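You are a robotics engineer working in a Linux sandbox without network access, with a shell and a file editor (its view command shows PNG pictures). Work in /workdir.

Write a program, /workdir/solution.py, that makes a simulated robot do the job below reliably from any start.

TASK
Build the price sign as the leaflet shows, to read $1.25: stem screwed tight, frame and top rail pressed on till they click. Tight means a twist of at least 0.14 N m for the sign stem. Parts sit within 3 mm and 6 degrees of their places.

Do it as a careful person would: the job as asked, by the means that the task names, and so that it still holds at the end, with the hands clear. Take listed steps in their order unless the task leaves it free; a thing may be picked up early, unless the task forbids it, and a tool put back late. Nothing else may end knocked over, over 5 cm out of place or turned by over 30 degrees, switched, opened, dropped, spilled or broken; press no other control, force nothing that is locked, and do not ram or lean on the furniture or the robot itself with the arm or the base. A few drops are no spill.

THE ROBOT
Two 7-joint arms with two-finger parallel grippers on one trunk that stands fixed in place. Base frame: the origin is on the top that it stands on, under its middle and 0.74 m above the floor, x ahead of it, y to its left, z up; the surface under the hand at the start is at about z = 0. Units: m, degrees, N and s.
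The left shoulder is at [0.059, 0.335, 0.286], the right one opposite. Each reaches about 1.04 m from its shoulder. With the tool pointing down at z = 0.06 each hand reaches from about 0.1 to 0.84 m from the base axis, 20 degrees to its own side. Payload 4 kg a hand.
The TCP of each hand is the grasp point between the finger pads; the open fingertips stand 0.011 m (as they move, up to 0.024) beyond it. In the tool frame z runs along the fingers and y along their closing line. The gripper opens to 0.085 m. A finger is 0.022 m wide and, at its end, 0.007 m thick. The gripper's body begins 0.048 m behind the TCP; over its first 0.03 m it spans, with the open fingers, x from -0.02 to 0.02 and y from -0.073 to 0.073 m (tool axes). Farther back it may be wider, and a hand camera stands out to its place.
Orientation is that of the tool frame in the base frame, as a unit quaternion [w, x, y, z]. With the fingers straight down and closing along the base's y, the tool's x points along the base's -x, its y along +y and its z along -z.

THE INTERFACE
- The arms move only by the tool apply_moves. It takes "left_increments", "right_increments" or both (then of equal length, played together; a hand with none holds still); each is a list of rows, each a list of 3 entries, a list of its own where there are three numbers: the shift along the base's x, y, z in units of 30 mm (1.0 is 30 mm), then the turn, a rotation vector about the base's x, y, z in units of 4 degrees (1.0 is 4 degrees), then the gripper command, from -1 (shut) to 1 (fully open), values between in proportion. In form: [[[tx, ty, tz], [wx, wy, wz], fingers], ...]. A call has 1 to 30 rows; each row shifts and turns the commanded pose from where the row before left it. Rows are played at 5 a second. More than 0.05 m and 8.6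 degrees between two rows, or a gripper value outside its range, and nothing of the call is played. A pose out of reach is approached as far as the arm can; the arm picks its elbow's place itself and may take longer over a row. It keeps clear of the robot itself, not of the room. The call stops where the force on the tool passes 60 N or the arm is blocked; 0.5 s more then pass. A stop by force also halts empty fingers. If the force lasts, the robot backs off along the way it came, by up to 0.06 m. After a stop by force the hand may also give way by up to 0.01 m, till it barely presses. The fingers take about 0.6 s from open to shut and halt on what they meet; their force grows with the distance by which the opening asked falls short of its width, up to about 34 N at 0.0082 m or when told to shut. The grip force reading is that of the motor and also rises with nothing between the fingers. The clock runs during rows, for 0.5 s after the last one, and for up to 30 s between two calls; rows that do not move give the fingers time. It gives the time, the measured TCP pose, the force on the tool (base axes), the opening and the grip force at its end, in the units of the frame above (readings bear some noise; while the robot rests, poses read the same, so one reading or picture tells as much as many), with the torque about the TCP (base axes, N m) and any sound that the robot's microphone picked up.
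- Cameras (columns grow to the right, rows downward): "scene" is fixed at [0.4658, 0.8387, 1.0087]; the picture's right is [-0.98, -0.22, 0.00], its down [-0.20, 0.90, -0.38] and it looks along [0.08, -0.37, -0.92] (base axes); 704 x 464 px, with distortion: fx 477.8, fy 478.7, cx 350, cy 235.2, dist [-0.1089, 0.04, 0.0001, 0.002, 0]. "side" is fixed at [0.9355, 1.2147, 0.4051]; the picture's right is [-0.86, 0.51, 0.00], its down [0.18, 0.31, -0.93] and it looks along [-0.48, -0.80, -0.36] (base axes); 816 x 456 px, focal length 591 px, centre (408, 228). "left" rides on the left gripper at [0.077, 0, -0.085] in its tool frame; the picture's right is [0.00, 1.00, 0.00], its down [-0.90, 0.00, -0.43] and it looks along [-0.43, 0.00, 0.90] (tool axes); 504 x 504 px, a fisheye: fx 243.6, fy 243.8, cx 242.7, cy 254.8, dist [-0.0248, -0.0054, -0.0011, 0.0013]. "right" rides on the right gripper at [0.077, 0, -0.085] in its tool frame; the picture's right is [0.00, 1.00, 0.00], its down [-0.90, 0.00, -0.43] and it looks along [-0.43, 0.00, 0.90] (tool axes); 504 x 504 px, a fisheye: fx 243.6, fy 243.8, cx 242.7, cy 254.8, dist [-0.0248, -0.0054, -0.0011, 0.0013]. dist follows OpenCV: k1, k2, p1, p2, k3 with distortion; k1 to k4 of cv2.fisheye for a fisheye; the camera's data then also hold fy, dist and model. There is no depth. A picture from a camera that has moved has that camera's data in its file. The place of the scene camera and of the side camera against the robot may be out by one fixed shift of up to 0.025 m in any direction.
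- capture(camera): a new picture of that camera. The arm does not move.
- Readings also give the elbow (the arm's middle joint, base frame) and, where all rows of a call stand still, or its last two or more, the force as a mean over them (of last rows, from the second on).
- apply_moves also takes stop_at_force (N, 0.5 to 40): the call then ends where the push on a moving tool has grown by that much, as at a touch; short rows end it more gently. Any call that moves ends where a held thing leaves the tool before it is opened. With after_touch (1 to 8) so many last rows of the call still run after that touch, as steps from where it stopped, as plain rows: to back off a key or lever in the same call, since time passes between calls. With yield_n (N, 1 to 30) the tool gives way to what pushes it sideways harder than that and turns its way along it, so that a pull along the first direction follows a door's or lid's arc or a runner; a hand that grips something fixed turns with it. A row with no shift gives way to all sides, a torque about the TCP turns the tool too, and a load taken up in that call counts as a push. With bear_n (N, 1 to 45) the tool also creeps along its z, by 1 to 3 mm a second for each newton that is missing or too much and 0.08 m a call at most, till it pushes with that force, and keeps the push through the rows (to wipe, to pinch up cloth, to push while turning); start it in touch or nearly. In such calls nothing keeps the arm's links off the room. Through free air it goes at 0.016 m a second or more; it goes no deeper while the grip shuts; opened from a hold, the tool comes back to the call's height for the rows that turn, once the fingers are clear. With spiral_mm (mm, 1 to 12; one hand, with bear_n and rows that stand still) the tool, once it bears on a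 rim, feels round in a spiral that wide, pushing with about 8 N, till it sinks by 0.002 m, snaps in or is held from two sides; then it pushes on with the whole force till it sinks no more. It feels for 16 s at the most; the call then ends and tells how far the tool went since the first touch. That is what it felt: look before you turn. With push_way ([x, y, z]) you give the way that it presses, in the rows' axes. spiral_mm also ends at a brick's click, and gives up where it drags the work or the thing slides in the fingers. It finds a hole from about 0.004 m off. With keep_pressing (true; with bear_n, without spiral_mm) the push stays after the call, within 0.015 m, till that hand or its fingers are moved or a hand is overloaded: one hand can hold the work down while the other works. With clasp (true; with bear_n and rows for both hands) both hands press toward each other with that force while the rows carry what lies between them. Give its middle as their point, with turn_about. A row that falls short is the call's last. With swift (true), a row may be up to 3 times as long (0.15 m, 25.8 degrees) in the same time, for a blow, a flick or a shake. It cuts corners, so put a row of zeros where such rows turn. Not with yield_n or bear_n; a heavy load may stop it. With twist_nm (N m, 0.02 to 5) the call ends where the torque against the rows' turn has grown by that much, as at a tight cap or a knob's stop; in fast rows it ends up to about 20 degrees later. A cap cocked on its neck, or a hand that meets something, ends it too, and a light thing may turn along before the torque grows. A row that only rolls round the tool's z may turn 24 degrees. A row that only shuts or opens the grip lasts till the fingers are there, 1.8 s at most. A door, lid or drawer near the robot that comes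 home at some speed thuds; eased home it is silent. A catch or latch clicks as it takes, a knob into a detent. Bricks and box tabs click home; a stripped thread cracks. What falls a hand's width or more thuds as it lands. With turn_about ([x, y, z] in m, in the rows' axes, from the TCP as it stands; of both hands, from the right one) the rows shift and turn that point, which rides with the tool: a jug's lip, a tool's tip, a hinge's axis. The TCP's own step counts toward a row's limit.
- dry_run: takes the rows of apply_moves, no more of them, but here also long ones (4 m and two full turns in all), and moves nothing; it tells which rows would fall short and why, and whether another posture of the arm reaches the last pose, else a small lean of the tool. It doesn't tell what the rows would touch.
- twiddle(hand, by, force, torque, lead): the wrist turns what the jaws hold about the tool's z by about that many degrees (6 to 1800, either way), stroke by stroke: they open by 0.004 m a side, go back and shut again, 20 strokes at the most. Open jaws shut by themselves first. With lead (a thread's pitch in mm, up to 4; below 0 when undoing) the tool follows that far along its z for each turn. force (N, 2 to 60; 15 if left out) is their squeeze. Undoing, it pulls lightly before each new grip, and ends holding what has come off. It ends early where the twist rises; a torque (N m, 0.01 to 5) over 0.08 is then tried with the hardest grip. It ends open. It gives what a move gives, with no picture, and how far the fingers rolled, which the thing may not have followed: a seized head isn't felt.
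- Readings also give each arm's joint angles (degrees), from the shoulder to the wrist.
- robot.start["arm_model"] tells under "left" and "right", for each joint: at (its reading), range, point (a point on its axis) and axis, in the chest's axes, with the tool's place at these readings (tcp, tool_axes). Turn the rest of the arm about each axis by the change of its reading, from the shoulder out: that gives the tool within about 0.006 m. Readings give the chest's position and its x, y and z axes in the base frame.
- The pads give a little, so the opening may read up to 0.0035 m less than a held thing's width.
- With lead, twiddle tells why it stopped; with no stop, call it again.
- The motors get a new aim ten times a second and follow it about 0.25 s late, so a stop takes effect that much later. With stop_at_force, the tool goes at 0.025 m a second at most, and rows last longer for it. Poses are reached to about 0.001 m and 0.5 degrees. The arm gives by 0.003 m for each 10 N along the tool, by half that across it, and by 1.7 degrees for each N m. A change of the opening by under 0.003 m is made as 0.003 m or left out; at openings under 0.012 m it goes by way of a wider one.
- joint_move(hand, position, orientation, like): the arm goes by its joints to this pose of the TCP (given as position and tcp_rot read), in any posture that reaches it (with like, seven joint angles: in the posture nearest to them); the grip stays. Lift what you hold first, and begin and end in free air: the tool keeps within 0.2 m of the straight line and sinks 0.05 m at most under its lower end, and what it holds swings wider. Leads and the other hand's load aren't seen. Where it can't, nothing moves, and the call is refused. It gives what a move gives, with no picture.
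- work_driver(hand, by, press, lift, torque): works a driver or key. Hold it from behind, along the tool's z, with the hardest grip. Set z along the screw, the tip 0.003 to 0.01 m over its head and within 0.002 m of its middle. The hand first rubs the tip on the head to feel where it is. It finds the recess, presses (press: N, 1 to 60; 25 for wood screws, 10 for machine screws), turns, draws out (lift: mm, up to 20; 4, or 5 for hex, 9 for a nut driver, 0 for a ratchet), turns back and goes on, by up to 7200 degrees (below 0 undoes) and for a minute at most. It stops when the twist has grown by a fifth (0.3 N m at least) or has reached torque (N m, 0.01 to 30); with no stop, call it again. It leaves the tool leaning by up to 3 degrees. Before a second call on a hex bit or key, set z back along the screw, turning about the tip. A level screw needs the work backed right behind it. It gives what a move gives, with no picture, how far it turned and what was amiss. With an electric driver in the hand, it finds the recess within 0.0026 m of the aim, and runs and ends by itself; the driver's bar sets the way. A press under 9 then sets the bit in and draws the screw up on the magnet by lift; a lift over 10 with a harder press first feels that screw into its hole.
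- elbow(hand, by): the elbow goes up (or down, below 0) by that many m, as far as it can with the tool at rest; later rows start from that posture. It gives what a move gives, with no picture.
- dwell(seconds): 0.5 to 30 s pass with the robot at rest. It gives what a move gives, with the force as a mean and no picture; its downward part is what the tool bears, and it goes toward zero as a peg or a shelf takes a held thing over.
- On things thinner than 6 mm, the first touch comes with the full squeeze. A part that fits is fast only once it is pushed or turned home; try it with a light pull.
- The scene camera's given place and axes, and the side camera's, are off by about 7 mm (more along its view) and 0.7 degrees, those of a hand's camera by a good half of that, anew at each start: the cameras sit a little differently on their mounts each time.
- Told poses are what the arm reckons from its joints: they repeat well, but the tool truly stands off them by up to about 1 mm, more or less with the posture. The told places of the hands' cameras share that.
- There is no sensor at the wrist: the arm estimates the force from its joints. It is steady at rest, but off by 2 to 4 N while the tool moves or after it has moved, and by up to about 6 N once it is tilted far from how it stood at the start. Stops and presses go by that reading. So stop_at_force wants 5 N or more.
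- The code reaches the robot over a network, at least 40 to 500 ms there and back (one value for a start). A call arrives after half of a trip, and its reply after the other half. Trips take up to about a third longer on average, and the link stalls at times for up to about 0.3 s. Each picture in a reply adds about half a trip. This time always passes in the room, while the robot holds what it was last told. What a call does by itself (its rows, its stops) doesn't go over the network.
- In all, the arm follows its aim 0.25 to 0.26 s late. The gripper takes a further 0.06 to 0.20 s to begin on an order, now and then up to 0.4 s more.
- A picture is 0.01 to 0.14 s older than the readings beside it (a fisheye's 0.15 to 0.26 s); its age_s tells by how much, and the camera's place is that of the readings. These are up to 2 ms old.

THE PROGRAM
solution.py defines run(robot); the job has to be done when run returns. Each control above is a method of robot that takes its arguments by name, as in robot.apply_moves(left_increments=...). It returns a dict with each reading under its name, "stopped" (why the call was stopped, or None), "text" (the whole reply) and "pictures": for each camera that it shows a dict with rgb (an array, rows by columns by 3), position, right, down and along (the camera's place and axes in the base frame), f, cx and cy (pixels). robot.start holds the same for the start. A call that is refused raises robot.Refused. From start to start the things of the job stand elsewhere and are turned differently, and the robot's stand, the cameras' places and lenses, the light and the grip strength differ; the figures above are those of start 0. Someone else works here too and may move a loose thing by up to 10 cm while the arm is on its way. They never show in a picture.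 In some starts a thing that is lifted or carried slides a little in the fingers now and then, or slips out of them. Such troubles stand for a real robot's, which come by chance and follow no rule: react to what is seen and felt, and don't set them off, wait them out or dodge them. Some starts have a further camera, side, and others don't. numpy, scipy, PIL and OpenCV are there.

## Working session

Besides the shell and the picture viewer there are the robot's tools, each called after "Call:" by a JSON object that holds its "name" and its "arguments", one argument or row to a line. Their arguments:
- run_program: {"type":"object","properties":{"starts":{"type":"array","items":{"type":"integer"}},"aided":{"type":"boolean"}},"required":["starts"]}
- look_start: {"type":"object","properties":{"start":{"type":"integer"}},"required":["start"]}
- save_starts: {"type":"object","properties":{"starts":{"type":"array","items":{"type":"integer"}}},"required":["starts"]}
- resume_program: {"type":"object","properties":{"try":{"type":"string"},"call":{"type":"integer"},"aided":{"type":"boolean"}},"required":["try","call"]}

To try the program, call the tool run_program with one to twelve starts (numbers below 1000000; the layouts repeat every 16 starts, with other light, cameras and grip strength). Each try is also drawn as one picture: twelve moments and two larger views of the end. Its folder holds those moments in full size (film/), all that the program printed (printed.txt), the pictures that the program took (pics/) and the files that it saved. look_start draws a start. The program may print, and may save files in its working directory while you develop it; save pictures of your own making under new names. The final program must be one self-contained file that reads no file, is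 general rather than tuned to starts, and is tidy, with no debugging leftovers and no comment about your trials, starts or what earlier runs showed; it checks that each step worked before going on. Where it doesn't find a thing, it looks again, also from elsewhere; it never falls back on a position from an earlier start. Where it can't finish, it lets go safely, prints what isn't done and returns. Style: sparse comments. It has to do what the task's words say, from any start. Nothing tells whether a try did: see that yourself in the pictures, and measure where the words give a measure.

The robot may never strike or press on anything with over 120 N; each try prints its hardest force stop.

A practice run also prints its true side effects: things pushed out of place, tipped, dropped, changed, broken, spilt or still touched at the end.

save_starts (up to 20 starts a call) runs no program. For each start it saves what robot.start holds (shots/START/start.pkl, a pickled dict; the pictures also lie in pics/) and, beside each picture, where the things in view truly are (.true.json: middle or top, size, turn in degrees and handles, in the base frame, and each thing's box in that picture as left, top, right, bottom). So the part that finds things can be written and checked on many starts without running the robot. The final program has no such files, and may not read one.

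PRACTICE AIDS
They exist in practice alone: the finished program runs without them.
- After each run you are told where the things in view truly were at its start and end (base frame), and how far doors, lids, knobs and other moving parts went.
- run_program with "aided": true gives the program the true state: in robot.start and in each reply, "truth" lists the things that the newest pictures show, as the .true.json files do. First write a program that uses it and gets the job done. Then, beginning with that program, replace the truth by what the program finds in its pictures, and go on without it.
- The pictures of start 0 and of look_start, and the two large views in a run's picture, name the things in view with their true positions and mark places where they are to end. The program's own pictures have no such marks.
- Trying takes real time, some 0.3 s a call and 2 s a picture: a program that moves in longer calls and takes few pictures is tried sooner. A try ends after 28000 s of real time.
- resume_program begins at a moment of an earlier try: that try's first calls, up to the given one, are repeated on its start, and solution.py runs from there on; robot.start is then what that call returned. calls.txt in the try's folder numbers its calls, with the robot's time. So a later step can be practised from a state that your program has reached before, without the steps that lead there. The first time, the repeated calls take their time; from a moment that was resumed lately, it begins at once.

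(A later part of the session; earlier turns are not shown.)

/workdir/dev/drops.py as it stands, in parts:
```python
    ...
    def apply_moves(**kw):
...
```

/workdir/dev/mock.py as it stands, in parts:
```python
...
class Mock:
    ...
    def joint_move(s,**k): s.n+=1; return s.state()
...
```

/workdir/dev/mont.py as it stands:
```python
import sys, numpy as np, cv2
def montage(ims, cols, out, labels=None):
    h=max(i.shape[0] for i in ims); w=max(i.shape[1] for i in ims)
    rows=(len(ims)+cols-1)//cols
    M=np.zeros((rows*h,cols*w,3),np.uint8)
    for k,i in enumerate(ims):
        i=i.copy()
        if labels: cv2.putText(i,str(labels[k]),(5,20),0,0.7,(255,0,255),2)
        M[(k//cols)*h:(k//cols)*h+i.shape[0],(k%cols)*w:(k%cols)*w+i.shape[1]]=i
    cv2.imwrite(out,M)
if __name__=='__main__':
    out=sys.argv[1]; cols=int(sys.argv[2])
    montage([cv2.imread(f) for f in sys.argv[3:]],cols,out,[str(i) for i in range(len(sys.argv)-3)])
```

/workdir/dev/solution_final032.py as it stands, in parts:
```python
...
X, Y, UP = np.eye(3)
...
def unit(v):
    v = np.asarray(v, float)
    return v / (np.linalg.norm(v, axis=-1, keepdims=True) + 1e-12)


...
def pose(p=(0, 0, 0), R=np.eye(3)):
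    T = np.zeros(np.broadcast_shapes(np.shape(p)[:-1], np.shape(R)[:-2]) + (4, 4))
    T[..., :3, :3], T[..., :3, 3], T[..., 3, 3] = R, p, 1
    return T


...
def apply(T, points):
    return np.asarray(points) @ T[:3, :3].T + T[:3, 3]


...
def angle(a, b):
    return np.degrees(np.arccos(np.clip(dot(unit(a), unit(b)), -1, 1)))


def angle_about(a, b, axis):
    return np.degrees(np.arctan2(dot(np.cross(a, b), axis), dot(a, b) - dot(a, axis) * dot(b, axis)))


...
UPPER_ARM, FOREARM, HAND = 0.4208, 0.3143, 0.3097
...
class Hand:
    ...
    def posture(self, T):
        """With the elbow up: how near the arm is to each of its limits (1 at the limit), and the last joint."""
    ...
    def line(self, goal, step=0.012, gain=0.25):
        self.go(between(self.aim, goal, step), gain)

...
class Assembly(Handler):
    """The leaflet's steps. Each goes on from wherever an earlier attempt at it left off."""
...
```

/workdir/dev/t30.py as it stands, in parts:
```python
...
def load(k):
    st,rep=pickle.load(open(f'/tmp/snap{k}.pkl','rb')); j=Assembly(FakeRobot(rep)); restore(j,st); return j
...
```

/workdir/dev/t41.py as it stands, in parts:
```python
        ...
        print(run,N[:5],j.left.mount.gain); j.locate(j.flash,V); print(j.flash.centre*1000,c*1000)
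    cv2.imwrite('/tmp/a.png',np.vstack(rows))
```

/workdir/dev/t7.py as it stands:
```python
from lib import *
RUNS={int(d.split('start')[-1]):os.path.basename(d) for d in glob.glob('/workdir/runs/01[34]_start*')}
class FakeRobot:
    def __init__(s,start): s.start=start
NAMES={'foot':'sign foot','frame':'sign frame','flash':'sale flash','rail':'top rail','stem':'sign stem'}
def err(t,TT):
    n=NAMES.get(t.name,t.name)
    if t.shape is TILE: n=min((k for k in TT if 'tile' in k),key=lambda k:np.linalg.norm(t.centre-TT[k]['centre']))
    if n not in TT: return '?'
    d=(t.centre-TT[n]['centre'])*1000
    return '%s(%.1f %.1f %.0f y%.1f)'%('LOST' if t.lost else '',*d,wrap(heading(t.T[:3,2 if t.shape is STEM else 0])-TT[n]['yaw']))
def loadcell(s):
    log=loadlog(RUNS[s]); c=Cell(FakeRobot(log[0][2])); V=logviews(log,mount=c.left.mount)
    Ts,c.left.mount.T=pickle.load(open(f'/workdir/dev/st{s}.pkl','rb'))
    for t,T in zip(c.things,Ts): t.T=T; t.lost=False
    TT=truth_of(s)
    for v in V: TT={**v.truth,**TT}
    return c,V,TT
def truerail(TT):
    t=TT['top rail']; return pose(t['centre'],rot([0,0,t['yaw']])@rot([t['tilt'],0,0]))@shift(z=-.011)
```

Call:
{"name": "resume_program", "arguments": {
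  "try": "032_start701",
  "call": 256
}}

```text
start 701: the program ran to its end; ended at 617 s after 0 calls; force stops 0; side effects: tile two is still touched; picture: runs/034_start701/film.png
truly, at the start (base frame, m): sign foot middle [0.561, 0.463, 0.016], turned 50.0 degrees; sale flash middle [0.741, 0.632, 0.044], turned -128.0 degrees; dollar tile middle [0.434, 0.282, 0.038], turned -145.0 degrees; numeral one tile middle [0.533, 0.265, 0.038], turned -145.0 degrees; numeral two tile middle [0.473, 0.224, 0.038], turned -145.0 degrees; numeral five tile middle [0.453, 0.381, 0.038], turned -145.0 degrees; sign stem middle [0.528, 0.63, 0.012], turned -134.0 degrees; sign frame middle [0.776, 0.555, 0.059], turned -128.0 degrees; top rail middle [0.641, 0.747, 0.008], turned -159.0 degrees; numeral nine tile middle [0.394, 0.34, 0.038], turned -145.0 degrees; numeral seven tile middle [0.493, 0.323, 0.038], turned -145.0 degrees; numeral block middle [0.463, 0.302, 0.01], turned -145.0 degrees; orange t-shirt middle [0.089, 0.135, 0.035], its own corners (two of the hem, then the upper outer ends) [[0.007, 0.193, 0.002], [0.052, 0.114, 0.001], [0.088, 0.036, 0.001], [0.12, 0.222, 0.001]], the middle of its top edge [0.185, 0.094, 0.01], 22% lying open; leaflet middle [0.782, 0.308, 0.133], turned -138.0 degrees
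truly, at the end (base frame, m): sign foot middle [0.559, 0.462, 0.016], turned 47.0 degrees; sale flash middle [0.741, 0.632, 0.044], turned -128.0 degrees; dollar tile middle [0.577, 0.528, 0.136], turned -105.0 degrees; numeral one tile middle [0.565, 0.484, 0.136], turned -105.0 degrees; numeral two tile middle [0.553, 0.439, 0.238], turned -105.0 degrees; numeral five tile middle [0.453, 0.382, 0.038], turned -145.0 degrees; sign stem middle [0.559, 0.462, 0.056], turned 117.0 degrees; sign frame middle [0.559, 0.462, 0.129], turned -105.0 degrees; top rail middle [0.641, 0.747, 0.008], turned -159.0 degrees; numeral nine tile middle [0.393, 0.341, 0.038], turned -145.0 degrees; numeral seven tile middle [0.492, 0.324, 0.038], turned -145.0 degrees; numeral block middle [0.463, 0.303, 0.01], turned -145.0 degrees; leaflet middle [0.782, 0.308, 0.133], turned -138.0 degrees; fitting block middle [0.744, 0.579, 0.01], turned -128.0 degrees; orange t-shirt middle [0.089, 0.135, 0.035], its own corners (two of the hem, then the upper outer ends) [[0.007, 0.193, 0.002], [0.052, 0.114, 0.001], [0.088, 0.036, 0.001], [0.12, 0.222, 0.001]], the middle of its top edge [0.185, 0.094, 0.01], 22% lying open
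t: 617.0
left_position: [0.5526, 0.439, 0.2821]
left_tcp_rot: [0.0, 0.795, 0.607, -0.001]
left_force: [0.1, 0.8, 2.4]
left_moment: [-0.31, -0.05, 0.01]
left_width: 0.0039
left_grasp_force: 38.7
left_joint angles: [-14.8, 28.1, -3.5, 73.9, 1.7, 78.1, -63.4]
left_elbow: [0.2501, 0.3859, 0.6568]
right_position: [0.397, 0.2715, 0.2392]
right_tcp_rot: [0.166, 0.665, 0.643, 0.341]
right_force: [-1.8, 2.1, 1.2]
right_moment: [-0.15, -0.1, -0.43]
right_width: 0.0851
right_grasp_force: 0.1
right_joint angles: [93.5, 100.8, 153.1, 78.4, 68.5, -102.7, -124.1]
right_elbow: [0.0519, 0.083, 0.204]
right joints allow a turn about the tool's z of: [10.0, -310.0]
chest position: [-0.0, -0.0001, 0.2859]
chest axes: [[1.0, 0.0, 0.0], [0.0, 1.0, 0.0], [0.0, 0.0, 1.0]]
```

```bash
cd /workdir; cat > solution.py <<'EOF'
def run(robot):
    s = robot.start
    print([(k, s[k]) for k in ("t", "right_position", "right_tcp_rot", "right_joint angles", "right_elbow")], s["stopped"])
EOF
```

```text
(no output)
```

Call:
{"name": "resume_program", "arguments": {
  "try": "032_start701",
  "call": 253
}}

```text
start 701: the program ran to its end; ended at 611 s after 0 calls; force stops 0; side effects: tile two is still touched; picture: runs/035_start701/film.png
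truly, at the start (base frame, m): sign foot middle [0.561, 0.463, 0.016], turned 50.0 degrees; sale flash middle [0.741, 0.632, 0.044], turned -128.0 degrees; dollar tile middle [0.434, 0.282, 0.038], turned -145.0 degrees; numeral one tile middle [0.533, 0.265, 0.038], turned -145.0 degrees; numeral two tile middle [0.473, 0.224, 0.038], turned -145.0 degrees; numeral five tile middle [0.453, 0.381, 0.038], turned -145.0 degrees; sign stem middle [0.528, 0.63, 0.012], turned -134.0 degrees; sign frame middle [0.776, 0.555, 0.059], turned -128.0 degrees; top rail middle [0.641, 0.747, 0.008], turned -159.0 degrees; numeral nine tile middle [0.394, 0.34, 0.038], turned -145.0 degrees; numeral seven tile middle [0.493, 0.323, 0.038], turned -145.0 degrees; numeral block middle [0.463, 0.302, 0.01], turned -145.0 degrees; orange t-shirt middle [0.089, 0.135, 0.035], its own corners (two of the hem, then the upper outer ends) [[0.007, 0.193, 0.002], [0.052, 0.114, 0.001], [0.088, 0.036, 0.001], [0.12, 0.222, 0.001]], the middle of its top edge [0.185, 0.094, 0.01], 22% lying open; leaflet middle [0.782, 0.308, 0.133], turned -138.0 degrees
truly, at the end (base frame, m): sign foot middle [0.559, 0.462, 0.016], turned 47.0 degrees; sale flash middle [0.741, 0.632, 0.044], turned -128.0 degrees; dollar tile middle [0.577, 0.528, 0.136], turned -105.0 degrees; numeral one tile middle [0.565, 0.484, 0.136], turned -105.0 degrees; numeral two tile middle [0.553, 0.44, 0.238], turned -105.0 degrees; numeral five tile middle [0.453, 0.382, 0.038], turned -145.0 degrees; sign stem middle [0.559, 0.462, 0.056], turned 117.0 degrees; sign frame middle [0.559, 0.462, 0.129], turned -105.0 degrees; top rail middle [0.641, 0.747, 0.008], turned -159.0 degrees; numeral seven tile middle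 [0.492, 0.324, 0.038], turned -145.0 degrees; numeral nine tile middle [0.393, 0.341, 0.038], turned -145.0 degrees; numeral block middle [0.463, 0.303, 0.01], turned -145.0 degrees; leaflet middle [0.782, 0.308, 0.133], turned -138.0 degrees; fitting block middle [0.744, 0.579, 0.01], turned -128.0 degrees; orange t-shirt middle [0.089, 0.135, 0.035], its own corners (two of the hem, then the upper outer ends) [[0.007, 0.193, 0.002], [0.052, 0.114, 0.001], [0.088, 0.036, 0.001], [0.12, 0.222, 0.001]], the middle of its top edge [0.185, 0.094, 0.01], 22% lying open
[('t', 610.6), ('right_position', [0.2991, -0.0398, 0.3001]), ('right_tcp_rot', [-0.002, 1.0, 0.0, 0.001]), ('right_joint angles', [100.6, 57.6, 119.9, 98.0, 128.7, -110.0, -166.6]), ('right_elbow', [0.009, 0.025, 0.5071])] None
```

```bash
cd /workdir; cp dev/solution_final032.py solution.py; cd dev; cat > t56.py <<'EOF'
from lib import *
SH={'left':np.array([0.059,0.335,0.286]),'right':np.array([0.059,-0.335,0.286])}
def swivel(r,h):
    T=pose(r[h+'_position'],Rotation.from_quat(np.roll(r[h+'_tcp_rot'],-1)).as_matrix())
    return float(angle_about(UP,np.array(r[h+'_elbow'])-SH[h],unit(apply(T,-HAND*UP)-SH[h])))
if __name__=='__main__':
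  for d in sorted(glob.glob('/workdir/runs/02[0-9]_start*/log.pkl')+glob.glob('/workdir/runs/03*_start*/log.pkl')):
    log=pickle.load(open(d,'rb')); s=d.split('/')[-2]; out=''
    for h in 'left','right':
        K=[k for k,(n,kw,r) in enumerate(log) if isinstance(r,dict) and h+'_joint angles' in r]
        J=np.array([log[k][2][h+'_joint angles'] for k in K]); S=np.array([swivel(log[k][2],h) for k in K]); E=np.array([log[k][2][h+'_elbow'][2] for k in K])
        out+=' | %s j6min %4d @%3d n<0 %3d sw %4d %4d ez %.2f'%(h[0],J[:,5].min(),K[J[:,5].argmin()],(J[:,5]<0).sum(),S.min(),S.max(),E.min())
    print(s[:3],s[9:].rjust(3),out,sum(n=='elbow' for n,_,_ in log),sum(n=='joint_move' for n,_,_ in log))
EOF
OMP_NUM_THREADS=1 python t56.py; python -c "
import pickle,glob
s=pickle.load(open(sorted(glob.glob('/workdir/shots/*/start.pkl'))[0],'rb')); print(s['arm_model']['right'])"
```

```text
020   1  | l j6min   20 @160 n<0   0 sw  -41   30 ez 0.44 | r j6min   31 @ 96 n<0   0 sw  -15   21 ez 0.38 1 0
020   2  | l j6min   18 @111 n<0   0 sw  -69   25 ez 0.35 | r j6min   26 @ 31 n<0   0 sw  -13    0 ez 0.50 0 4
020   4  | l j6min   16 @ 86 n<0   0 sw  -29   61 ez 0.38 | r j6min   35 @ 34 n<0   0 sw  -14    7 ez 0.44 1 0
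020   6  | l j6min   11 @345 n<0   0 sw  -68   64 ez 0.33 | r j6min   20 @373 n<0   0 sw  -15   27 ez 0.49 1 2
020   7  | l j6min   16 @ 19 n<0   0 sw  -58   36 ez 0.42 | r j6min   26 @ 52 n<0   0 sw  -14   17 ez 0.39 1 1
020   9  | l j6min   17 @ 82 n<0   0 sw  -33   26 ez 0.38 | r j6min   26 @ 29 n<0   0 sw  -14    6 ez 0.43 1 0
021  10  | l j6min   16 @ 85 n<0   0 sw  -48   41 ez 0.40 | r j6min   31 @271 n<0   0 sw  -25   30 ez 0.39 1 0
021  11  | l j6min    2 @ 23 n<0   0 sw  -34   37 ez 0.44 | r j6min   17 @179 n<0   0 sw  -17   28 ez 0.35 1 0
021  12  | l j6min   23 @229 n<0   0 sw  -69   38 ez 0.25 | r j6min   28 @ 84 n<0   0 sw  -18    5 ez 0.49 1 0
021  13  | l j6min   12 @301 n<0   0 sw  -51   49 ez 0.37 | r j6min   30 @ 78 n<0   0 sw  -35   10 ez 0.44 1 3
021  14  | l j6min   16 @122 n<0   0 sw  -50   42 ez 0.42 | r j6min   24 @185 n<0   0 sw  -29    4 ez 0.39 1 1
021  19  | l j6min   16 @ 14 n<0   0 sw  -31   51 ez 0.45 | r j6min   31 @ 66 n<0   0 sw  -35   10 ez 0.44 1 0
021   2  | l j6min   33 @109 n<0   0 sw  -38   37 ez 0.37 | r j6min   27 @ 30 n<0   0 sw  -13   22 ez 0.44 1 0
021  24  | l j6min   26 @111 n<0   0 sw  -61   34 ez 0.28 | r j6min   32 @143 n<0   0 sw  -26   27 ez 0.42 1 0
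021  31  | l j6min  -13 @203 n<0   3 sw  -31   30 ez 0.43 | r j6min   32 @242 n<0   0 sw  -17    8 ez 0.41 1 0
021  38  | l j6min   27 @112 n<0   0 sw  -59   25 ez 0.35 | r j6min   26 @ 80 n<0   0 sw  -40    7 ez 0.40 1 0
023  11  | l j6min    1 @ 25 n<0   0 sw  -35   39 ez 0.40 | r j6min   23 @ 32 n<0   0 sw  -21    2 ez 0.35 1 0
023  16  | l j6min   29 @110 n<0   0 sw  -39   33 ez 0.41 | r j6min   22 @101 n<0   0 sw  -34   14 ez 0.42 3 0
023  17  | l j6min   21 @181 n<0   0 sw  -71   35 ez 0.18 | r j6min    0 @187 n<0   0 sw  -57    1 ez 0.33 1 2
023  20  | l j6min   18 @ 97 n<0   0 sw  -34   52 ez 0.43 | r j6min   32 @ 38 n<0   0 sw  -15    8 ez 0.44 2 0
023  21  | l j6min   13 @181 n<0   0 sw  -55   29 ez 0.47 | r j6min   27 @ 58 n<0   0 sw  -24    4 ez 0.52 1 1
023  22  | l j6min   27 @137 n<0   0 sw  -34   26 ez 0.42 | r j6min   14 @ 84 n<0   0 sw  -39   25 ez 0.40 6 0
023  23  | l j6min    9 @ 26 n<0   0 sw  -36   36 ez 0.44 | r j6min   30 @322 n<0   0 sw  -12   15 ez 0.40 2 0
023  25  | l j6min   19 @ 93 n<0   0 sw  -33   38 ez 0.41 | r j6min   21 @ 32 n<0   0 sw  -17    9 ez 0.42 1 0
023  26  | l j6min   15 @ 97 n<0   0 sw  -45   36 ez 0.40 | r j6min   14 @ 35 n<0   0 sw  -26   25 ez 0.39 3 0
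023  27  | l j6min    4 @ 26 n<0   0 sw  -37   34 ez 0.40 | r j6min   25 @129 n<0   0 sw  -17   22 ez 0.35 4 0
023  28  | l j6min   23 @247 n<0   0 sw  -78   38 ez 0.22 | r j6min   25 @ 83 n<0   0 sw  -17    9 ez 0.49 1 0
023  29  | l j6min   19 @277 n<0   0 sw  -76   42 ez 0.23 | r j6min   16 @ 32 n<0   0 sw  -35   17 ez 0.44 3 1
024  32  | l j6min   30 @114 n<0   0 sw  -67   35 ez 0.36 | r j6min   20 @105 n<0   0 sw  -33    8 ez 0.43 1 2
024  33  | l j6min   27 @ 59 n<0   0 sw  -46   36 ez 0.37 | r j6min   24 @280 n<0   0 sw  -36   11 ez 0.34 1 2
024  34  | l j6min   29 @127 n<0   0 sw  -30   24 ez 0.41 | r j6min   22 @ 52 n<0   0 sw  -14    5 ez 0.45 1 1
024  35  | l j6min   17 @ 18 n<0   0 sw  -34   33 ez 0.43 | r j6min   31 @ 70 n<0   0 sw  -19    3 ez 0.48 3 1
024  40  | l j6min   26 @130 n<0   0 sw  -65   42 ez 0.27 | r j6min   19 @ 52 n<0   0 sw  -21    3 ez 0.43 1 2
024  42  | l j6min   16 @101 n<0   0 sw  -45   39 ez 0.40 | r j6min    8 @ 35 n<0   0 sw  -35    4 ez 0.40 1 3
024  43  | l j6min    2 @ 26 n<0   0 sw  -31   26 ez 0.40 | r j6min  -76 @110 n<0  21 sw  -36   25 ez 0.35 2 2
024  46  | l j6min   25 @220 n<0   0 sw  -58   24 ez 0.37 | r j6min   18 @339 n<0   0 sw  -17    4 ez 0.36 2 0
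024  47  | l j6min   11 @234 n<0   0 sw  -31   29 ez 0.43 | r j6min   16 @ 50 n<0   0 sw  -23    7 ez 0.42 1 2
024  54  | l j6min   26 @127 n<0   0 sw  -44   26 ez 0.40 | r j6min   24 @ 89 n<0   0 sw  -36    5 ez 0.41 2 2
027 304  | l j6min   24 @311 n<0   0 sw  -73   38 ez 0.41 | r j6min    9 @379 n<0   0 sw  -40   21 ez 0.52 3 8
027 305  | l j6min   21 @186 n<0   0 sw  -95   27 ez 0.20 | r j6min   16 @194 n<0   0 sw  -16    9 ez 0.38 1 1
027 306  | l j6min   22 @ 97 n<0   0 sw  -57   59 ez 0.31 | r j6min   21 @ 34 n<0   0 sw  -15    9 ez 0.44 2 5
027 307  | l j6min   21 @ 18 n<0   0 sw  -35   61 ez 0.43 | r j6min   32 @ 70 n<0   0 sw  -17    1 ez 0.48 1 3
027 308  | l j6min   16 @ 99 n<0   0 sw  -41   28 ez 0.44 | r j6min   32 @ 38 n<0   0 sw  -15    0 ez 0.48 1 2
027 309  | l j6min   13 @215 n<0   0 sw  -37   39 ez 0.37 | r j6min   34 @106 n<0   0 sw  -15    1 ez 0.46 2 4
027 310  | l j6min   25 @189 n<0   0 sw  -53   22 ez 0.39 | r j6min   22 @123 n<0   0 sw  -37    5 ez 0.40 2 4
027 311  | l j6min    8 @ 26 n<0   0 sw  -49   44 ez 0.37 | r j6min   18 @191 n<0   0 sw  -26    3 ez 0.41 2 7
027 312  | l j6min   27 @128 n<0   0 sw  -44   34 ez 0.33 | r j6min   37 @ 52 n<0   0 sw  -19    3 ez 0.43 1 0
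027 313  | l j6min   18 @127 n<0   0 sw  -32   27 ez 0.42 | r j6min   22 @ 34 n<0   0 sw  -14    7 ez 0.43 1 3
027 314  | l j6min   17 @260 n<0   0 sw  -84   64 ez 0.19 | r j6min    8 @104 n<0   0 sw  -33    4 ez 0.40 1 9
027 315  | l j6min    2 @ 25 n<0   0 sw  -81   28 ez 0.33 | r j6min   20 @375 n<0   0 sw  -22    7 ez 0.52 1 5
030 512  | l j6min   28 @386 n<0   0 sw  -43   37 ez 0.37 | r j6min   21 @182 n<0   0 sw  -17    5 ez 0.49 1 3
030 513  | l j6min   20 @512 n<0   0 sw  -88   26 ez 0.23 | r j6min   20 @532 n<0   0 sw  -28    3 ez 0.35 1 2
030 515  | l j6min   16 @ 20 n<0   0 sw  -36   20 ez 0.45 | r j6min   17 @ 85 n<0   0 sw  -36    1 ez 0.43 1 2
030 517  | l j6min    4 @ 50 n<0   0 sw  -66   38 ez 0.42 | r j6min   22 @155 n<0   0 sw  -23   16 ez 0.47 2 5
030 519  | l j6min    7 @312 n<0   0 sw  -68   64 ez 0.35 | r j6min   20 @ 70 n<0   0 sw  -28    5 ez 0.40 1 4
030 522  | l j6min   16 @116 n<0   0 sw  -58   40 ez 0.40 | r j6min    7 @ 36 n<0   0 sw  -32    4 ez 0.40 2 2
030 523  | l j6min -101 @397 n<0  69 sw -126   79 ez 0.40 | r j6min  -76 @122 n<0  19 sw  -36   25 ez 0.35 3 3
030 525  | l j6min   15 @ 54 n<0   0 sw  -63   35 ez 0.36 | r j6min   22 @ 75 n<0   0 sw  -18    0 ez 0.49 1 2
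033 701  | l j6min   31 @280 n<0   0 sw  -47   61 ez 0.32 | r j6min   -5 @138 n<0   9 sw  -59    1 ez 0.44 1 5
033 702  | l j6min   21 @200 n<0   0 sw  -62   30 ez 0.35 | r j6min   28 @187 n<0   0 sw  -36    0 ez 0.36 1 0
{'at': [50.98, 26.26, 1.58, 79.47, -0.72, 74.28, 130.61], 'range': [[-175.0, 175.0], [-126.0, 126.0], [-175.0, 175.0], [2.0, 145.0], [-175.0, 175.0], [-117.0, 117.0], [-175.0, 175.0]], 'point': [[0.06, -0.33, -0.1283], [0.0642, -0.3334, 0.0], [0.1277, -0.2651, 0.1887], [0.1815, -0.1886, 0.3773], [0.3073, -0.0323, 0.3208], [0.3736, 0.0452, 0.2921], [0.3735, 0.0453, 0.1246]], 'axis': [[0.0, 0.0, 1.0], [-0.7769, 0.6296, 0.0], [-0.2786, -0.3437, -0.8968], [-0.761, 0.6486, -0.0122], [-0.6269, -0.7305, 0.2709], [-0.7589, 0.6512, -0.0001], [-0.0001, 0.0001, 1.0]], 'slides': [False, False, False, False, False, False, False], 'tcp': [0.3735, 0.0453, -0.0174], 'tool_axes': [[-1.0, 0.0005, -0.0001], [0.0005, 1.0, -0.0001], [0.0001, -0.0001, -1.0]]}
```

```bash
cd /workdir/dev; cat > t57.py <<'EOF'
from t56 import *
from t7 import FakeRobot
def show(run,h,a,b):
    log=pickle.load(open(f'/workdir/runs/{run}/log.pkl','rb')); j=Assembly(FakeRobot(log[0][2])); H=getattr(j,h); print(run,h)
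    for k,(n,kw,r) in enumerate(log):
        if a<=k<=b and (h+'_increments' in kw or kw.get('hand')==h):
            if isinstance(r,str): print(k,r[:90]); continue
            j.reply.update(r); T=H.T; u=H.posture(T)[0]
            print(k,n[:3],len(kw.get(h+'_increments',[])),*np.round(T[:3,3]*100).astype(int),'|',*np.round(T[:3,2],1),'|',*np.round(r[h+'_joint angles']).astype(int),'| sw %.0f'%swivel(r,h),'use',*np.round(u[:3],1),(r['stopped'] or '')[:30])
if __name__=='__main__':
    show('024_start43','right',84,118); show('023_start17','right',180,210); show('021_start31','left',196,210); show('030_start523','left',352,420)
EOF
OMP_NUM_THREADS=1 python t57.py
```

```text
024_start43 right
84 app 6 35 13 26 | 0.5 0.5 -0.7 | 92 16 30 116 35 12 -85 | sw -8 use 0.5 0.5 0.9 
85 app 6 39 28 21 | 0.6 0.5 -0.6 | 106 47 53 102 34 -4 -94 | sw -36 use 0.1 0.8 0.7 
86 app 6 43 42 16 | 0.8 0.5 -0.3 | 91 64 29 72 -84 -24 36 | sw -25 use 0.4 0.9 0.4 
87 app 6 45 47 13 | 0.9 0.3 -0.4 | 82 82 7 29 -108 -53 84 | sw -3 use 1.0 0.6 0.1 
88 app 2 45 47 13 | 0.9 0.3 -0.4 | 82 81 7 30 -108 -53 84 | sw -3 use 1.0 0.6 0.1 
104 app 6 43 42 16 | 0.8 0.6 -0.3 | 88 63 22 72 -78 -29 35 | sw -18 use 0.4 0.9 0.4 
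105 app 6 39 28 21 | 0.7 0.5 -0.6 | 86 38 19 101 -73 -20 26 | sw -11 use 0.2 0.8 0.7 
106 app 6 35 13 26 | 0.5 0.5 -0.7 | 71 14 5 116 -121 -18 73 | sw -0 use 0.5 0.5 0.9 
107 app 6 31 -2 31 | 0.3 0.4 -0.9 | 60 -6 6 119 -176 -38 125 | sw 1 use 0.6 0.0 0.5 
108 app 6 30 -4 30 | 0.0 -0.0 -1.0 | 174 -20 108 99 -160 -76 109 | sw 24 use 0.1 0.0 0.2 
109 elb 0 30 -4 30 | 0.0 0.0 -1.0 | 174 -20 108 98 -160 -76 109 | sw 24 use 0.1 0.0 0.2 
110 app 2 30 -4 30 | -0.0 0.0 -1.0 | 174 -21 106 98 -159 -76 109 | sw 26 use 0.1 0.0 0.2 
111 joi 0 30 -4 30 | -0.0 0.0 -1.0 | 77 11 33 97 -6 74 -43 | sw -7 use 0.1 0.0 0.2 
112 app 3 30 -4 30 | 0.0 -0.0 -1.0 | 78 11 33 97 -6 74 -43 | sw -8 use 0.1 0.0 0.2 
023_start17 right
186 app 8 37 16 27 | 0.4 0.3 -0.9 | 78 22 21 96 2 35 -40 | sw -8 use 0.0 0.1 0.5 
187 app 8 45 36 24 | 0.6 0.6 -0.5 | 93 50 43 84 13 0 -47 | sw -31 use 0.2 0.8 0.8 
188 app 8 47 44 18 | 0.8 0.5 -0.4 | 94 71 54 60 5 16 -50 | sw -49 use 0.6 0.7 0.5 
203 app 8 43 31 25 | 0.6 0.5 -0.6 | 90 41 35 90 11 7 -43 | sw -22 use 0.1 0.6 0.9 
204 app 8 35 11 28 | 0.3 0.3 -0.9 | 76 18 21 96 -1 45 -39 | sw -7 use 0.0 0.1 0.4 
205 app 8 30 -4 30 | 0.0 0.0 -1.0 | 70 10 24 97 -4 73 -45 | sw -5 use 0.1 0.0 0.2 
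021_start31 left
197 app 1 46 43 20 | 0.4 -0.6 -0.7 | -28 29 23 112 -57 73 -10 | sw 11 use 0.4 0.4 0.0 
198 app 30 48 40 22 | 0.4 0.1 -0.9 | -4 6 3 124 10 24 96 | sw 0 use 0.7 0.1 0.8 
199 app 14 48 40 14 | 0.4 0.3 -0.9 | 17 20 16 131 64 15 78 | sw 5 use 0.9 0.6 0.9 
200 app 2 48 40 14 | 0.4 0.3 -0.9 | 18 20 17 131 66 15 76 | sw 6 use 0.9 0.6 0.9 
202 app 2 48 40 13 | 0.4 0.3 -0.9 | 18 22 18 131 67 14 75 | sw 6 use 0.9 0.6 0.9 
203 app 15 50 42 8 | 0.4 0.3 -0.9 | 37 41 52 131 70 -14 69 | sw 31 use 0.9 0.8 0.9 
204 app 1 50 42 8 | 0.4 0.3 -0.9 | 37 41 52 131 70 -14 69 | sw 31 use 0.9 0.8 0.9 
205 app 7 50 42 10 | 0.4 0.3 -0.9 | 31 33 41 130 79 -3 62 | sw 21 use 0.8 0.7 0.9 
206 app 5 50 42 14 | 0.4 0.3 -0.9 | 9 22 11 126 61 16 85 | sw 4 use 0.8 0.5 0.9 
207 app 13 54 47 28 | 0.4 0.4 -0.9 | 6 12 13 106 24 41 126 | sw 3 use 0.3 0.2 0.4 
030_start523 left
352 app 29 45 32 28 | 0.3 0.0 -1.0 | 63 53 121 113 122 -90 -175 | sw 80 use 0.4 0.0 0.3 
353 app 8 45 32 28 | 0.3 0.0 -1.0 | 63 53 121 113 122 -90 -175 | sw 80 use 0.4 0.0 0.3 
354 app 15 45 32 28 | 0.3 0.0 -1.0 | 63 53 121 113 122 -90 -175 | sw 80 use 0.4 0.0 0.3 
355 app 15 45 32 28 | 0.3 0.0 -1.0 | 63 53 121 113 122 -90 -175 | sw 80 use 0.4 0.0 0.3 
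361 app 23 54 16 12 | 0.5 0.1 -0.9 | 79 60 85 116 102 -46 -103 | sw 65 use 0.5 0.5 0.8 
362 app 4 56 16 8 | 0.5 0.1 -0.9 | 72 55 68 115 103 -30 -104 | sw 50 use 0.4 0.5 0.9 
364 app 5 54 17 16 | 0.3 0.0 -0.9 | 70 45 77 108 123 -50 -112 | sw 49 use 0.3 0.1 0.7 
366 app 3 56 17 18 | 0.3 0.0 -1.0 | 66 47 76 100 128 -58 -115 | sw 51 use 0.1 0.1 0.5 
368 app 19 31 49 28 | 0.5 -0.3 -0.8 | 77 2 150 124 144 -69 -33 | sw 6 use 0.7 0.3 0.1 
370 app 8 41 42 36 | 0.1 -0.0 -1.0 | 66 18 107 98 157 -81 -94 | sw 31 use 0.1 0.0 0.3 
372 app 13 66 58 35 | 0.4 0.2 -0.9 | 14 47 84 65 123 -78 -142 | sw 62 use 0.6 0.1 0.0 
374 app 7 60 69 32 | 0.5 0.0 -0.9 | -9 44 72 73 108 -82 -141 | sw 50 use 0.4 0.2 0.1 
376 app 13 31 60 32 | 0.6 -0.2 -0.7 | -21 23 80 110 124 -97 -123 | sw 29 use 0.4 0.3 0.3 
378 app 24 56 13 19 | 0.3 -0.5 -0.8 | 53 51 81 110 90 -86 -173 | sw 56 use 0.3 0.5 0.6 
380 app 11 53 10 16 | 0.3 -0.1 -0.9 | 76 54 87 107 111 -64 -154 | sw 62 use 0.2 0.1 0.7 
382 app 3 54 10 17 | 0.2 -0.1 -1.0 | 72 54 84 100 116 -69 -158 | sw 61 use 0.1 0.0 0.5 
389 app 9 56 16 8 | 0.5 0.1 -0.9 | 71 53 65 115 105 -28 -105 | sw 47 use 0.4 0.5 0.9 
391 app 5 54 17 16 | 0.3 0.0 -0.9 | 69 44 75 108 125 -49 -114 | sw 47 use 0.3 0.1 0.6 
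393 app 3 56 17 17 | 0.3 0.0 -1.0 | 66 46 75 101 129 -56 -117 | sw 49 use 0.1 0.1 0.5 
395 app 21 27 51 31 | 0.5 -0.3 -0.8 | 65 2 152 119 146 -82 -43 | sw 5 use 0.6 0.3 0.4 
397 app 11 43 35 39 | 0.1 0.1 -1.0 | 61 44 121 89 142 -102 -99 | sw 77 use 0.1 0.1 0.5 
399 app 12 57 58 37 | 0.3 0.1 -0.9 | 16 46 98 74 119 -92 -116 | sw 69 use 0.4 0.0 0.1 
401 app 9 61 72 27 | 0.5 -0.1 -0.8 | -17 55 76 66 95 -94 -140 | sw 61 use 0.5 0.3 0.0 
403 app 12 36 58 29 | 0.6 -0.2 -0.8 | -11 33 88 113 117 -99 -122 | sw 42 use 0.4 0.4 0.1 
405 app 23 56 13 19 | 0.3 -0.5 -0.8 | 53 53 83 110 90 -88 -173 | sw 59 use 0.3 0.5 0.6 
407 app 11 52 10 16 | 0.3 -0.1 -0.9 | 76 50 82 108 114 -59 -156 | sw 56 use 0.3 0.1 0.7 
409 app 3 53 10 17 | 0.2 -0.1 -1.0 | 72 51 81 100 119 -66 -160 | sw 57 use 0.1 0.0 0.5 
414 app 9 56 15 8 | 0.5 0.1 -0.9 | 71 53 65 115 105 -28 -105 | sw 47 use 0.4 0.5 0.9 
416 app 5 54 17 16 | 0.3 0.0 -0.9 | 70 44 75 108 124 -48 -113 | sw 47 use 0.3 0.1 0.6 
418 app 3 56 17 18 | 0.3 0.0 -1.0 | 66 46 75 100 129 -57 -116 | sw 49 use 0.1 0.1 0.5 
420 app 29 43 33 27 | 0.3 -0.1 -0.9 | 59 52 126 119 121 -96 -175 | sw 80 use 0.6 0.1 0.3 
```

```bash
cd /workdir/dev; cat > t58.py <<'EOF'
from t56 import *
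from t7 import FakeRobot
def feats(H,T):
    along = T[..., :3, 2]; to_wrist = T[..., :3, 3] - HAND * along - H.shoulder
    span, out = np.linalg.norm(to_wrist, axis=-1, keepdims=True), unit(to_wrist)
    a = (UPPER_ARM ** 2 - FOREARM ** 2 + span ** 2) / (2 * span)
    upper = a * out + np.sqrt(np.maximum(UPPER_ARM ** 2 - a * a, 1e-4)) * unit(UP - out * out[..., 2:])
    fore = unit(to_wrist - upper); hinge = unit(np.cross(fore, along))
    return angle(along,out)-angle(fore,out), angle(fore,along), angle_about(unit(np.cross(upper, fore)), hinge, fore), angle_about(-UP,along,out)
if __name__=='__main__':
  D={'left':[],'right':[]}
  for d in sorted(glob.glob('/workdir/runs/02[0-9]_start*/log.pkl')+glob.glob('/workdir/runs/03*_start*/log.pkl')):
    log=pickle.load(open(d,'rb')); j=Assembly(FakeRobot(log[0][2]))
    for k,(n,kw,r) in enumerate(log):
        for h in D:
            if h+'_increments' in kw and isinstance(r,dict):
                j.reply.update(r); H=getattr(j,h); D[h].append((*feats(H,H.T),r[h+'_joint angles'][5],swivel(r,h)))
  pickle.dump(D,open('/tmp/D.pkl','wb')); ims=[]
  for h in D:
    A=np.array(D[h]); im=np.full((500,720,3),255,np.uint8)
    for x in range(-180,181,30): cv2.line(im,(360+x*2,0),(360+x*2,500),(220,)*3); cv2.putText(im,str(x),(350+x*2,495),0,.35,(0,0,0))
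    for y in range(-40,81,10): cv2.line(im,(0,330-y*4),(720,330-y*4),(220,)*3); cv2.putText(im,str(y),(0,330-y*4),0,.35,(0,0,0))
    for g,b,j5,ph,j6,sw in A[np.argsort(-A[:,4])]:
        if j6>-30: cv2.circle(im,(int(360+ph*2),int(330-g*4)),1+(j6<18)+(j6<8),(0,0,255) if j6<0 else (255,0,255) if j6<8 else (0,160,255) if j6<18 else (160,160,160),-1)
    ims.append(im)
  cv2.imwrite('/tmp/a.png',np.hstack(ims))
EOF
OMP_NUM_THREADS=1 python t58.py
```

```text
(no output)
```

View /tmp/a.png

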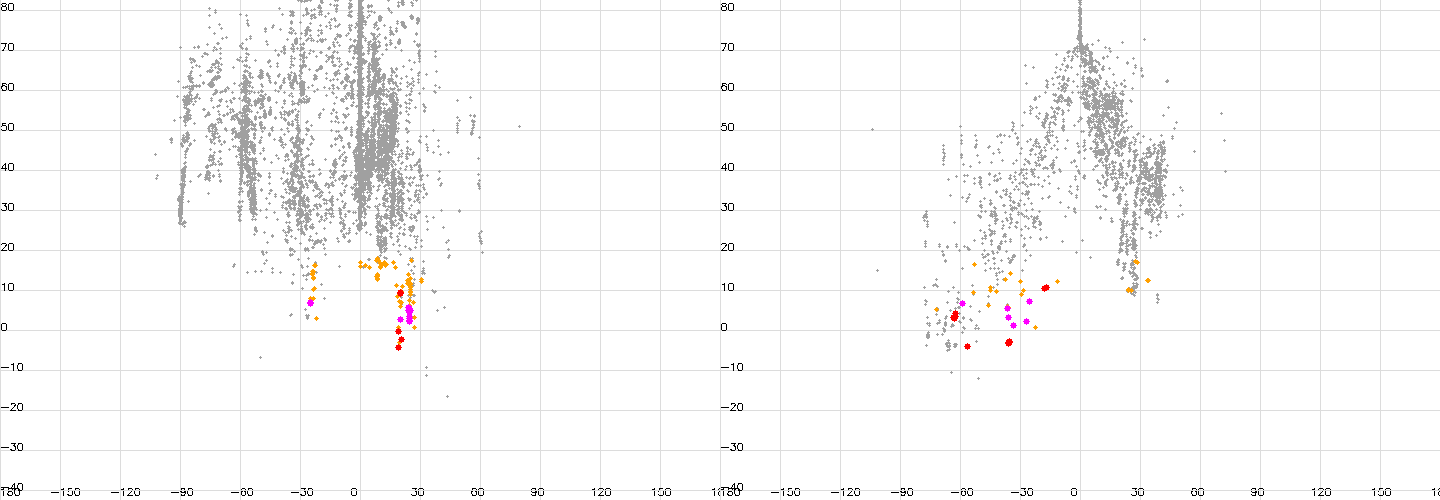

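```bash
cd /workdir; cat > solution.py <<'EOF'
def run(robot):
    def show(w, s):
        print(w, [s[k] for k in ("t", "right_position", "right_tcp_rot", "right_joint angles", "right_elbow")], s["stopped"], s["text"][:s["text"].find("t:")][:300])
    try:
        show("unwind", robot.joint_move(hand="right", position=[0.3, -0.04, 0.3], orientation=[0, 1, 0, 0], like=[80, 11, 36, 98, -6, 73, -44]))
    except robot.Refused as e:
        print("refused", e); return
    up, down = [[0, 0, 1.0], [0, 0, 0], 1], [[0, 0, -1.0], [0, 0, 0], 1]
    show("up", robot.apply_moves(right_increments=[up] * 15))
    show("down", robot.apply_moves(right_increments=[down] * 2))
    show("down", robot.apply_moves(right_increments=[down] * 2))
EOF
awk '{printf "%s %s %s|", $1,$2,substr($4,1,3)}' runs/032_start702/calls.txt | tr '|' '\n' | awk '{d=$2-p; p=$2; printf "%s", ($3=="cap")?"c":($3=="elb")?"E":($3=="joi")?"J":($3=="twi")?"T":int(d); if(NR%100==0) print ""}'
```

```text
222212c5c3c2c3c30c6c2c34c131216322221cc21cc111111217121cc22221122221cc21ccc311222211122221cc21ccc31122
2211122221cc21ccc211111117121cc22221122221ccc31ccc31111217111ccc8131115c63c26c1312122222J5222211cc2222
1122221cc21cc1128c111222212c15c13TTTE4131124c23c131214222222cc21cc213c11122222112c1312111114c4c15c13
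12152221cc22cc214c11122213c4c163c13121432211cc22cc214c211222163c4c14c131214211cc22cc214c2112214c3c14
c131214221cc22cc2141c2112214c5c4c32c13121762221cc31cc213c1112221J4c14c21211131c4c23c131214221cc31cc3
13c1112224c51
```

Call:
{"name": "resume_program", "arguments": {
  "try": "032_start701",
  "call": 253
}}

```text
start 701: the program ran to its end; ended at 630 s after 4 calls; force stops 0; side effects: tile two is still touched; picture: runs/036_start701/film.png
truly, at the start (base frame, m): sign foot middle [0.561, 0.463, 0.016], turned 50.0 degrees; sale flash middle [0.741, 0.632, 0.044], turned -128.0 degrees; dollar tile middle [0.434, 0.282, 0.038], turned -145.0 degrees; numeral one tile middle [0.533, 0.265, 0.038], turned -145.0 degrees; numeral two tile middle [0.473, 0.224, 0.038], turned -145.0 degrees; numeral five tile middle [0.453, 0.381, 0.038], turned -145.0 degrees; sign stem middle [0.528, 0.63, 0.012], turned -134.0 degrees; sign frame middle [0.776, 0.555, 0.059], turned -128.0 degrees; top rail middle [0.641, 0.747, 0.008], turned -159.0 degrees; numeral nine tile middle [0.394, 0.34, 0.038], turned -145.0 degrees; numeral seven tile middle [0.493, 0.323, 0.038], turned -145.0 degrees; numeral block middle [0.463, 0.302, 0.01], turned -145.0 degrees; orange t-shirt middle [0.089, 0.135, 0.035], its own corners (two of the hem, then the upper outer ends) [[0.007, 0.193, 0.002], [0.052, 0.114, 0.001], [0.088, 0.036, 0.001], [0.12, 0.222, 0.001]], the middle of its top edge [0.185, 0.094, 0.01], 22% lying open; leaflet middle [0.782, 0.308, 0.133], turned -138.0 degrees
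truly, at the end (base frame, m): sign foot middle [0.559, 0.462, 0.016], turned 47.0 degrees; sale flash middle [0.741, 0.632, 0.044], turned -128.0 degrees; dollar tile middle [0.577, 0.528, 0.136], turned -105.0 degrees; numeral one tile middle [0.565, 0.484, 0.136], turned -105.0 degrees; numeral two tile middle [0.553, 0.44, 0.243], turned -105.0 degrees; numeral five tile middle [0.453, 0.382, 0.038], turned -145.0 degrees; sign stem middle [0.559, 0.462, 0.056], turned 117.0 degrees; sign frame middle [0.559, 0.462, 0.129], turned -105.0 degrees; top rail middle [0.641, 0.747, 0.008], turned -159.0 degrees; numeral seven tile middle [0.492, 0.324, 0.038], turned -145.0 degrees; numeral nine tile middle [0.393, 0.341, 0.038], turned -145.0 degrees; numeral block middle [0.463, 0.303, 0.01], turned -145.0 degrees; leaflet middle [0.782, 0.308, 0.133], turned -138.0 degrees; fitting block middle [0.744, 0.579, 0.01], turned -128.0 degrees
unwind [625.4, [0.3005, -0.0396, 0.3], [0.0, 1.0, 0.0, -0.002], [78.4, 11.1, 34.6, 97.1, -6.7, 73.9, -42.5], [0.0831, -0.2479, 0.6981]] None 
up [628.0, [0.3, -0.0399, 0.5312], [-0.001, 1.0, 0.0, 0.001], [57.2, 13.2, 11.1, 49.4, -2.8, 117.5, -47.8], [0.1168, -0.251, 0.6951]] None 
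down [628.9, [0.2997, -0.0403, 0.4709], [-0.001, 1.0, 0.001, 0.0], [57.9, 9.7, 10.1, 65.7, -1.8, 104.8, -48.3], [0.1031, -0.2718, 0.6999]] None 
down [629.9, [0.3, -0.0398, 0.411], [0.0, 1.0, 0.0, 0.0], [57.7, 8.4, 9.2, 78.3, -1.4, 93.4, -48.7], [0.098, -0.2801, 0.7021]] None
```

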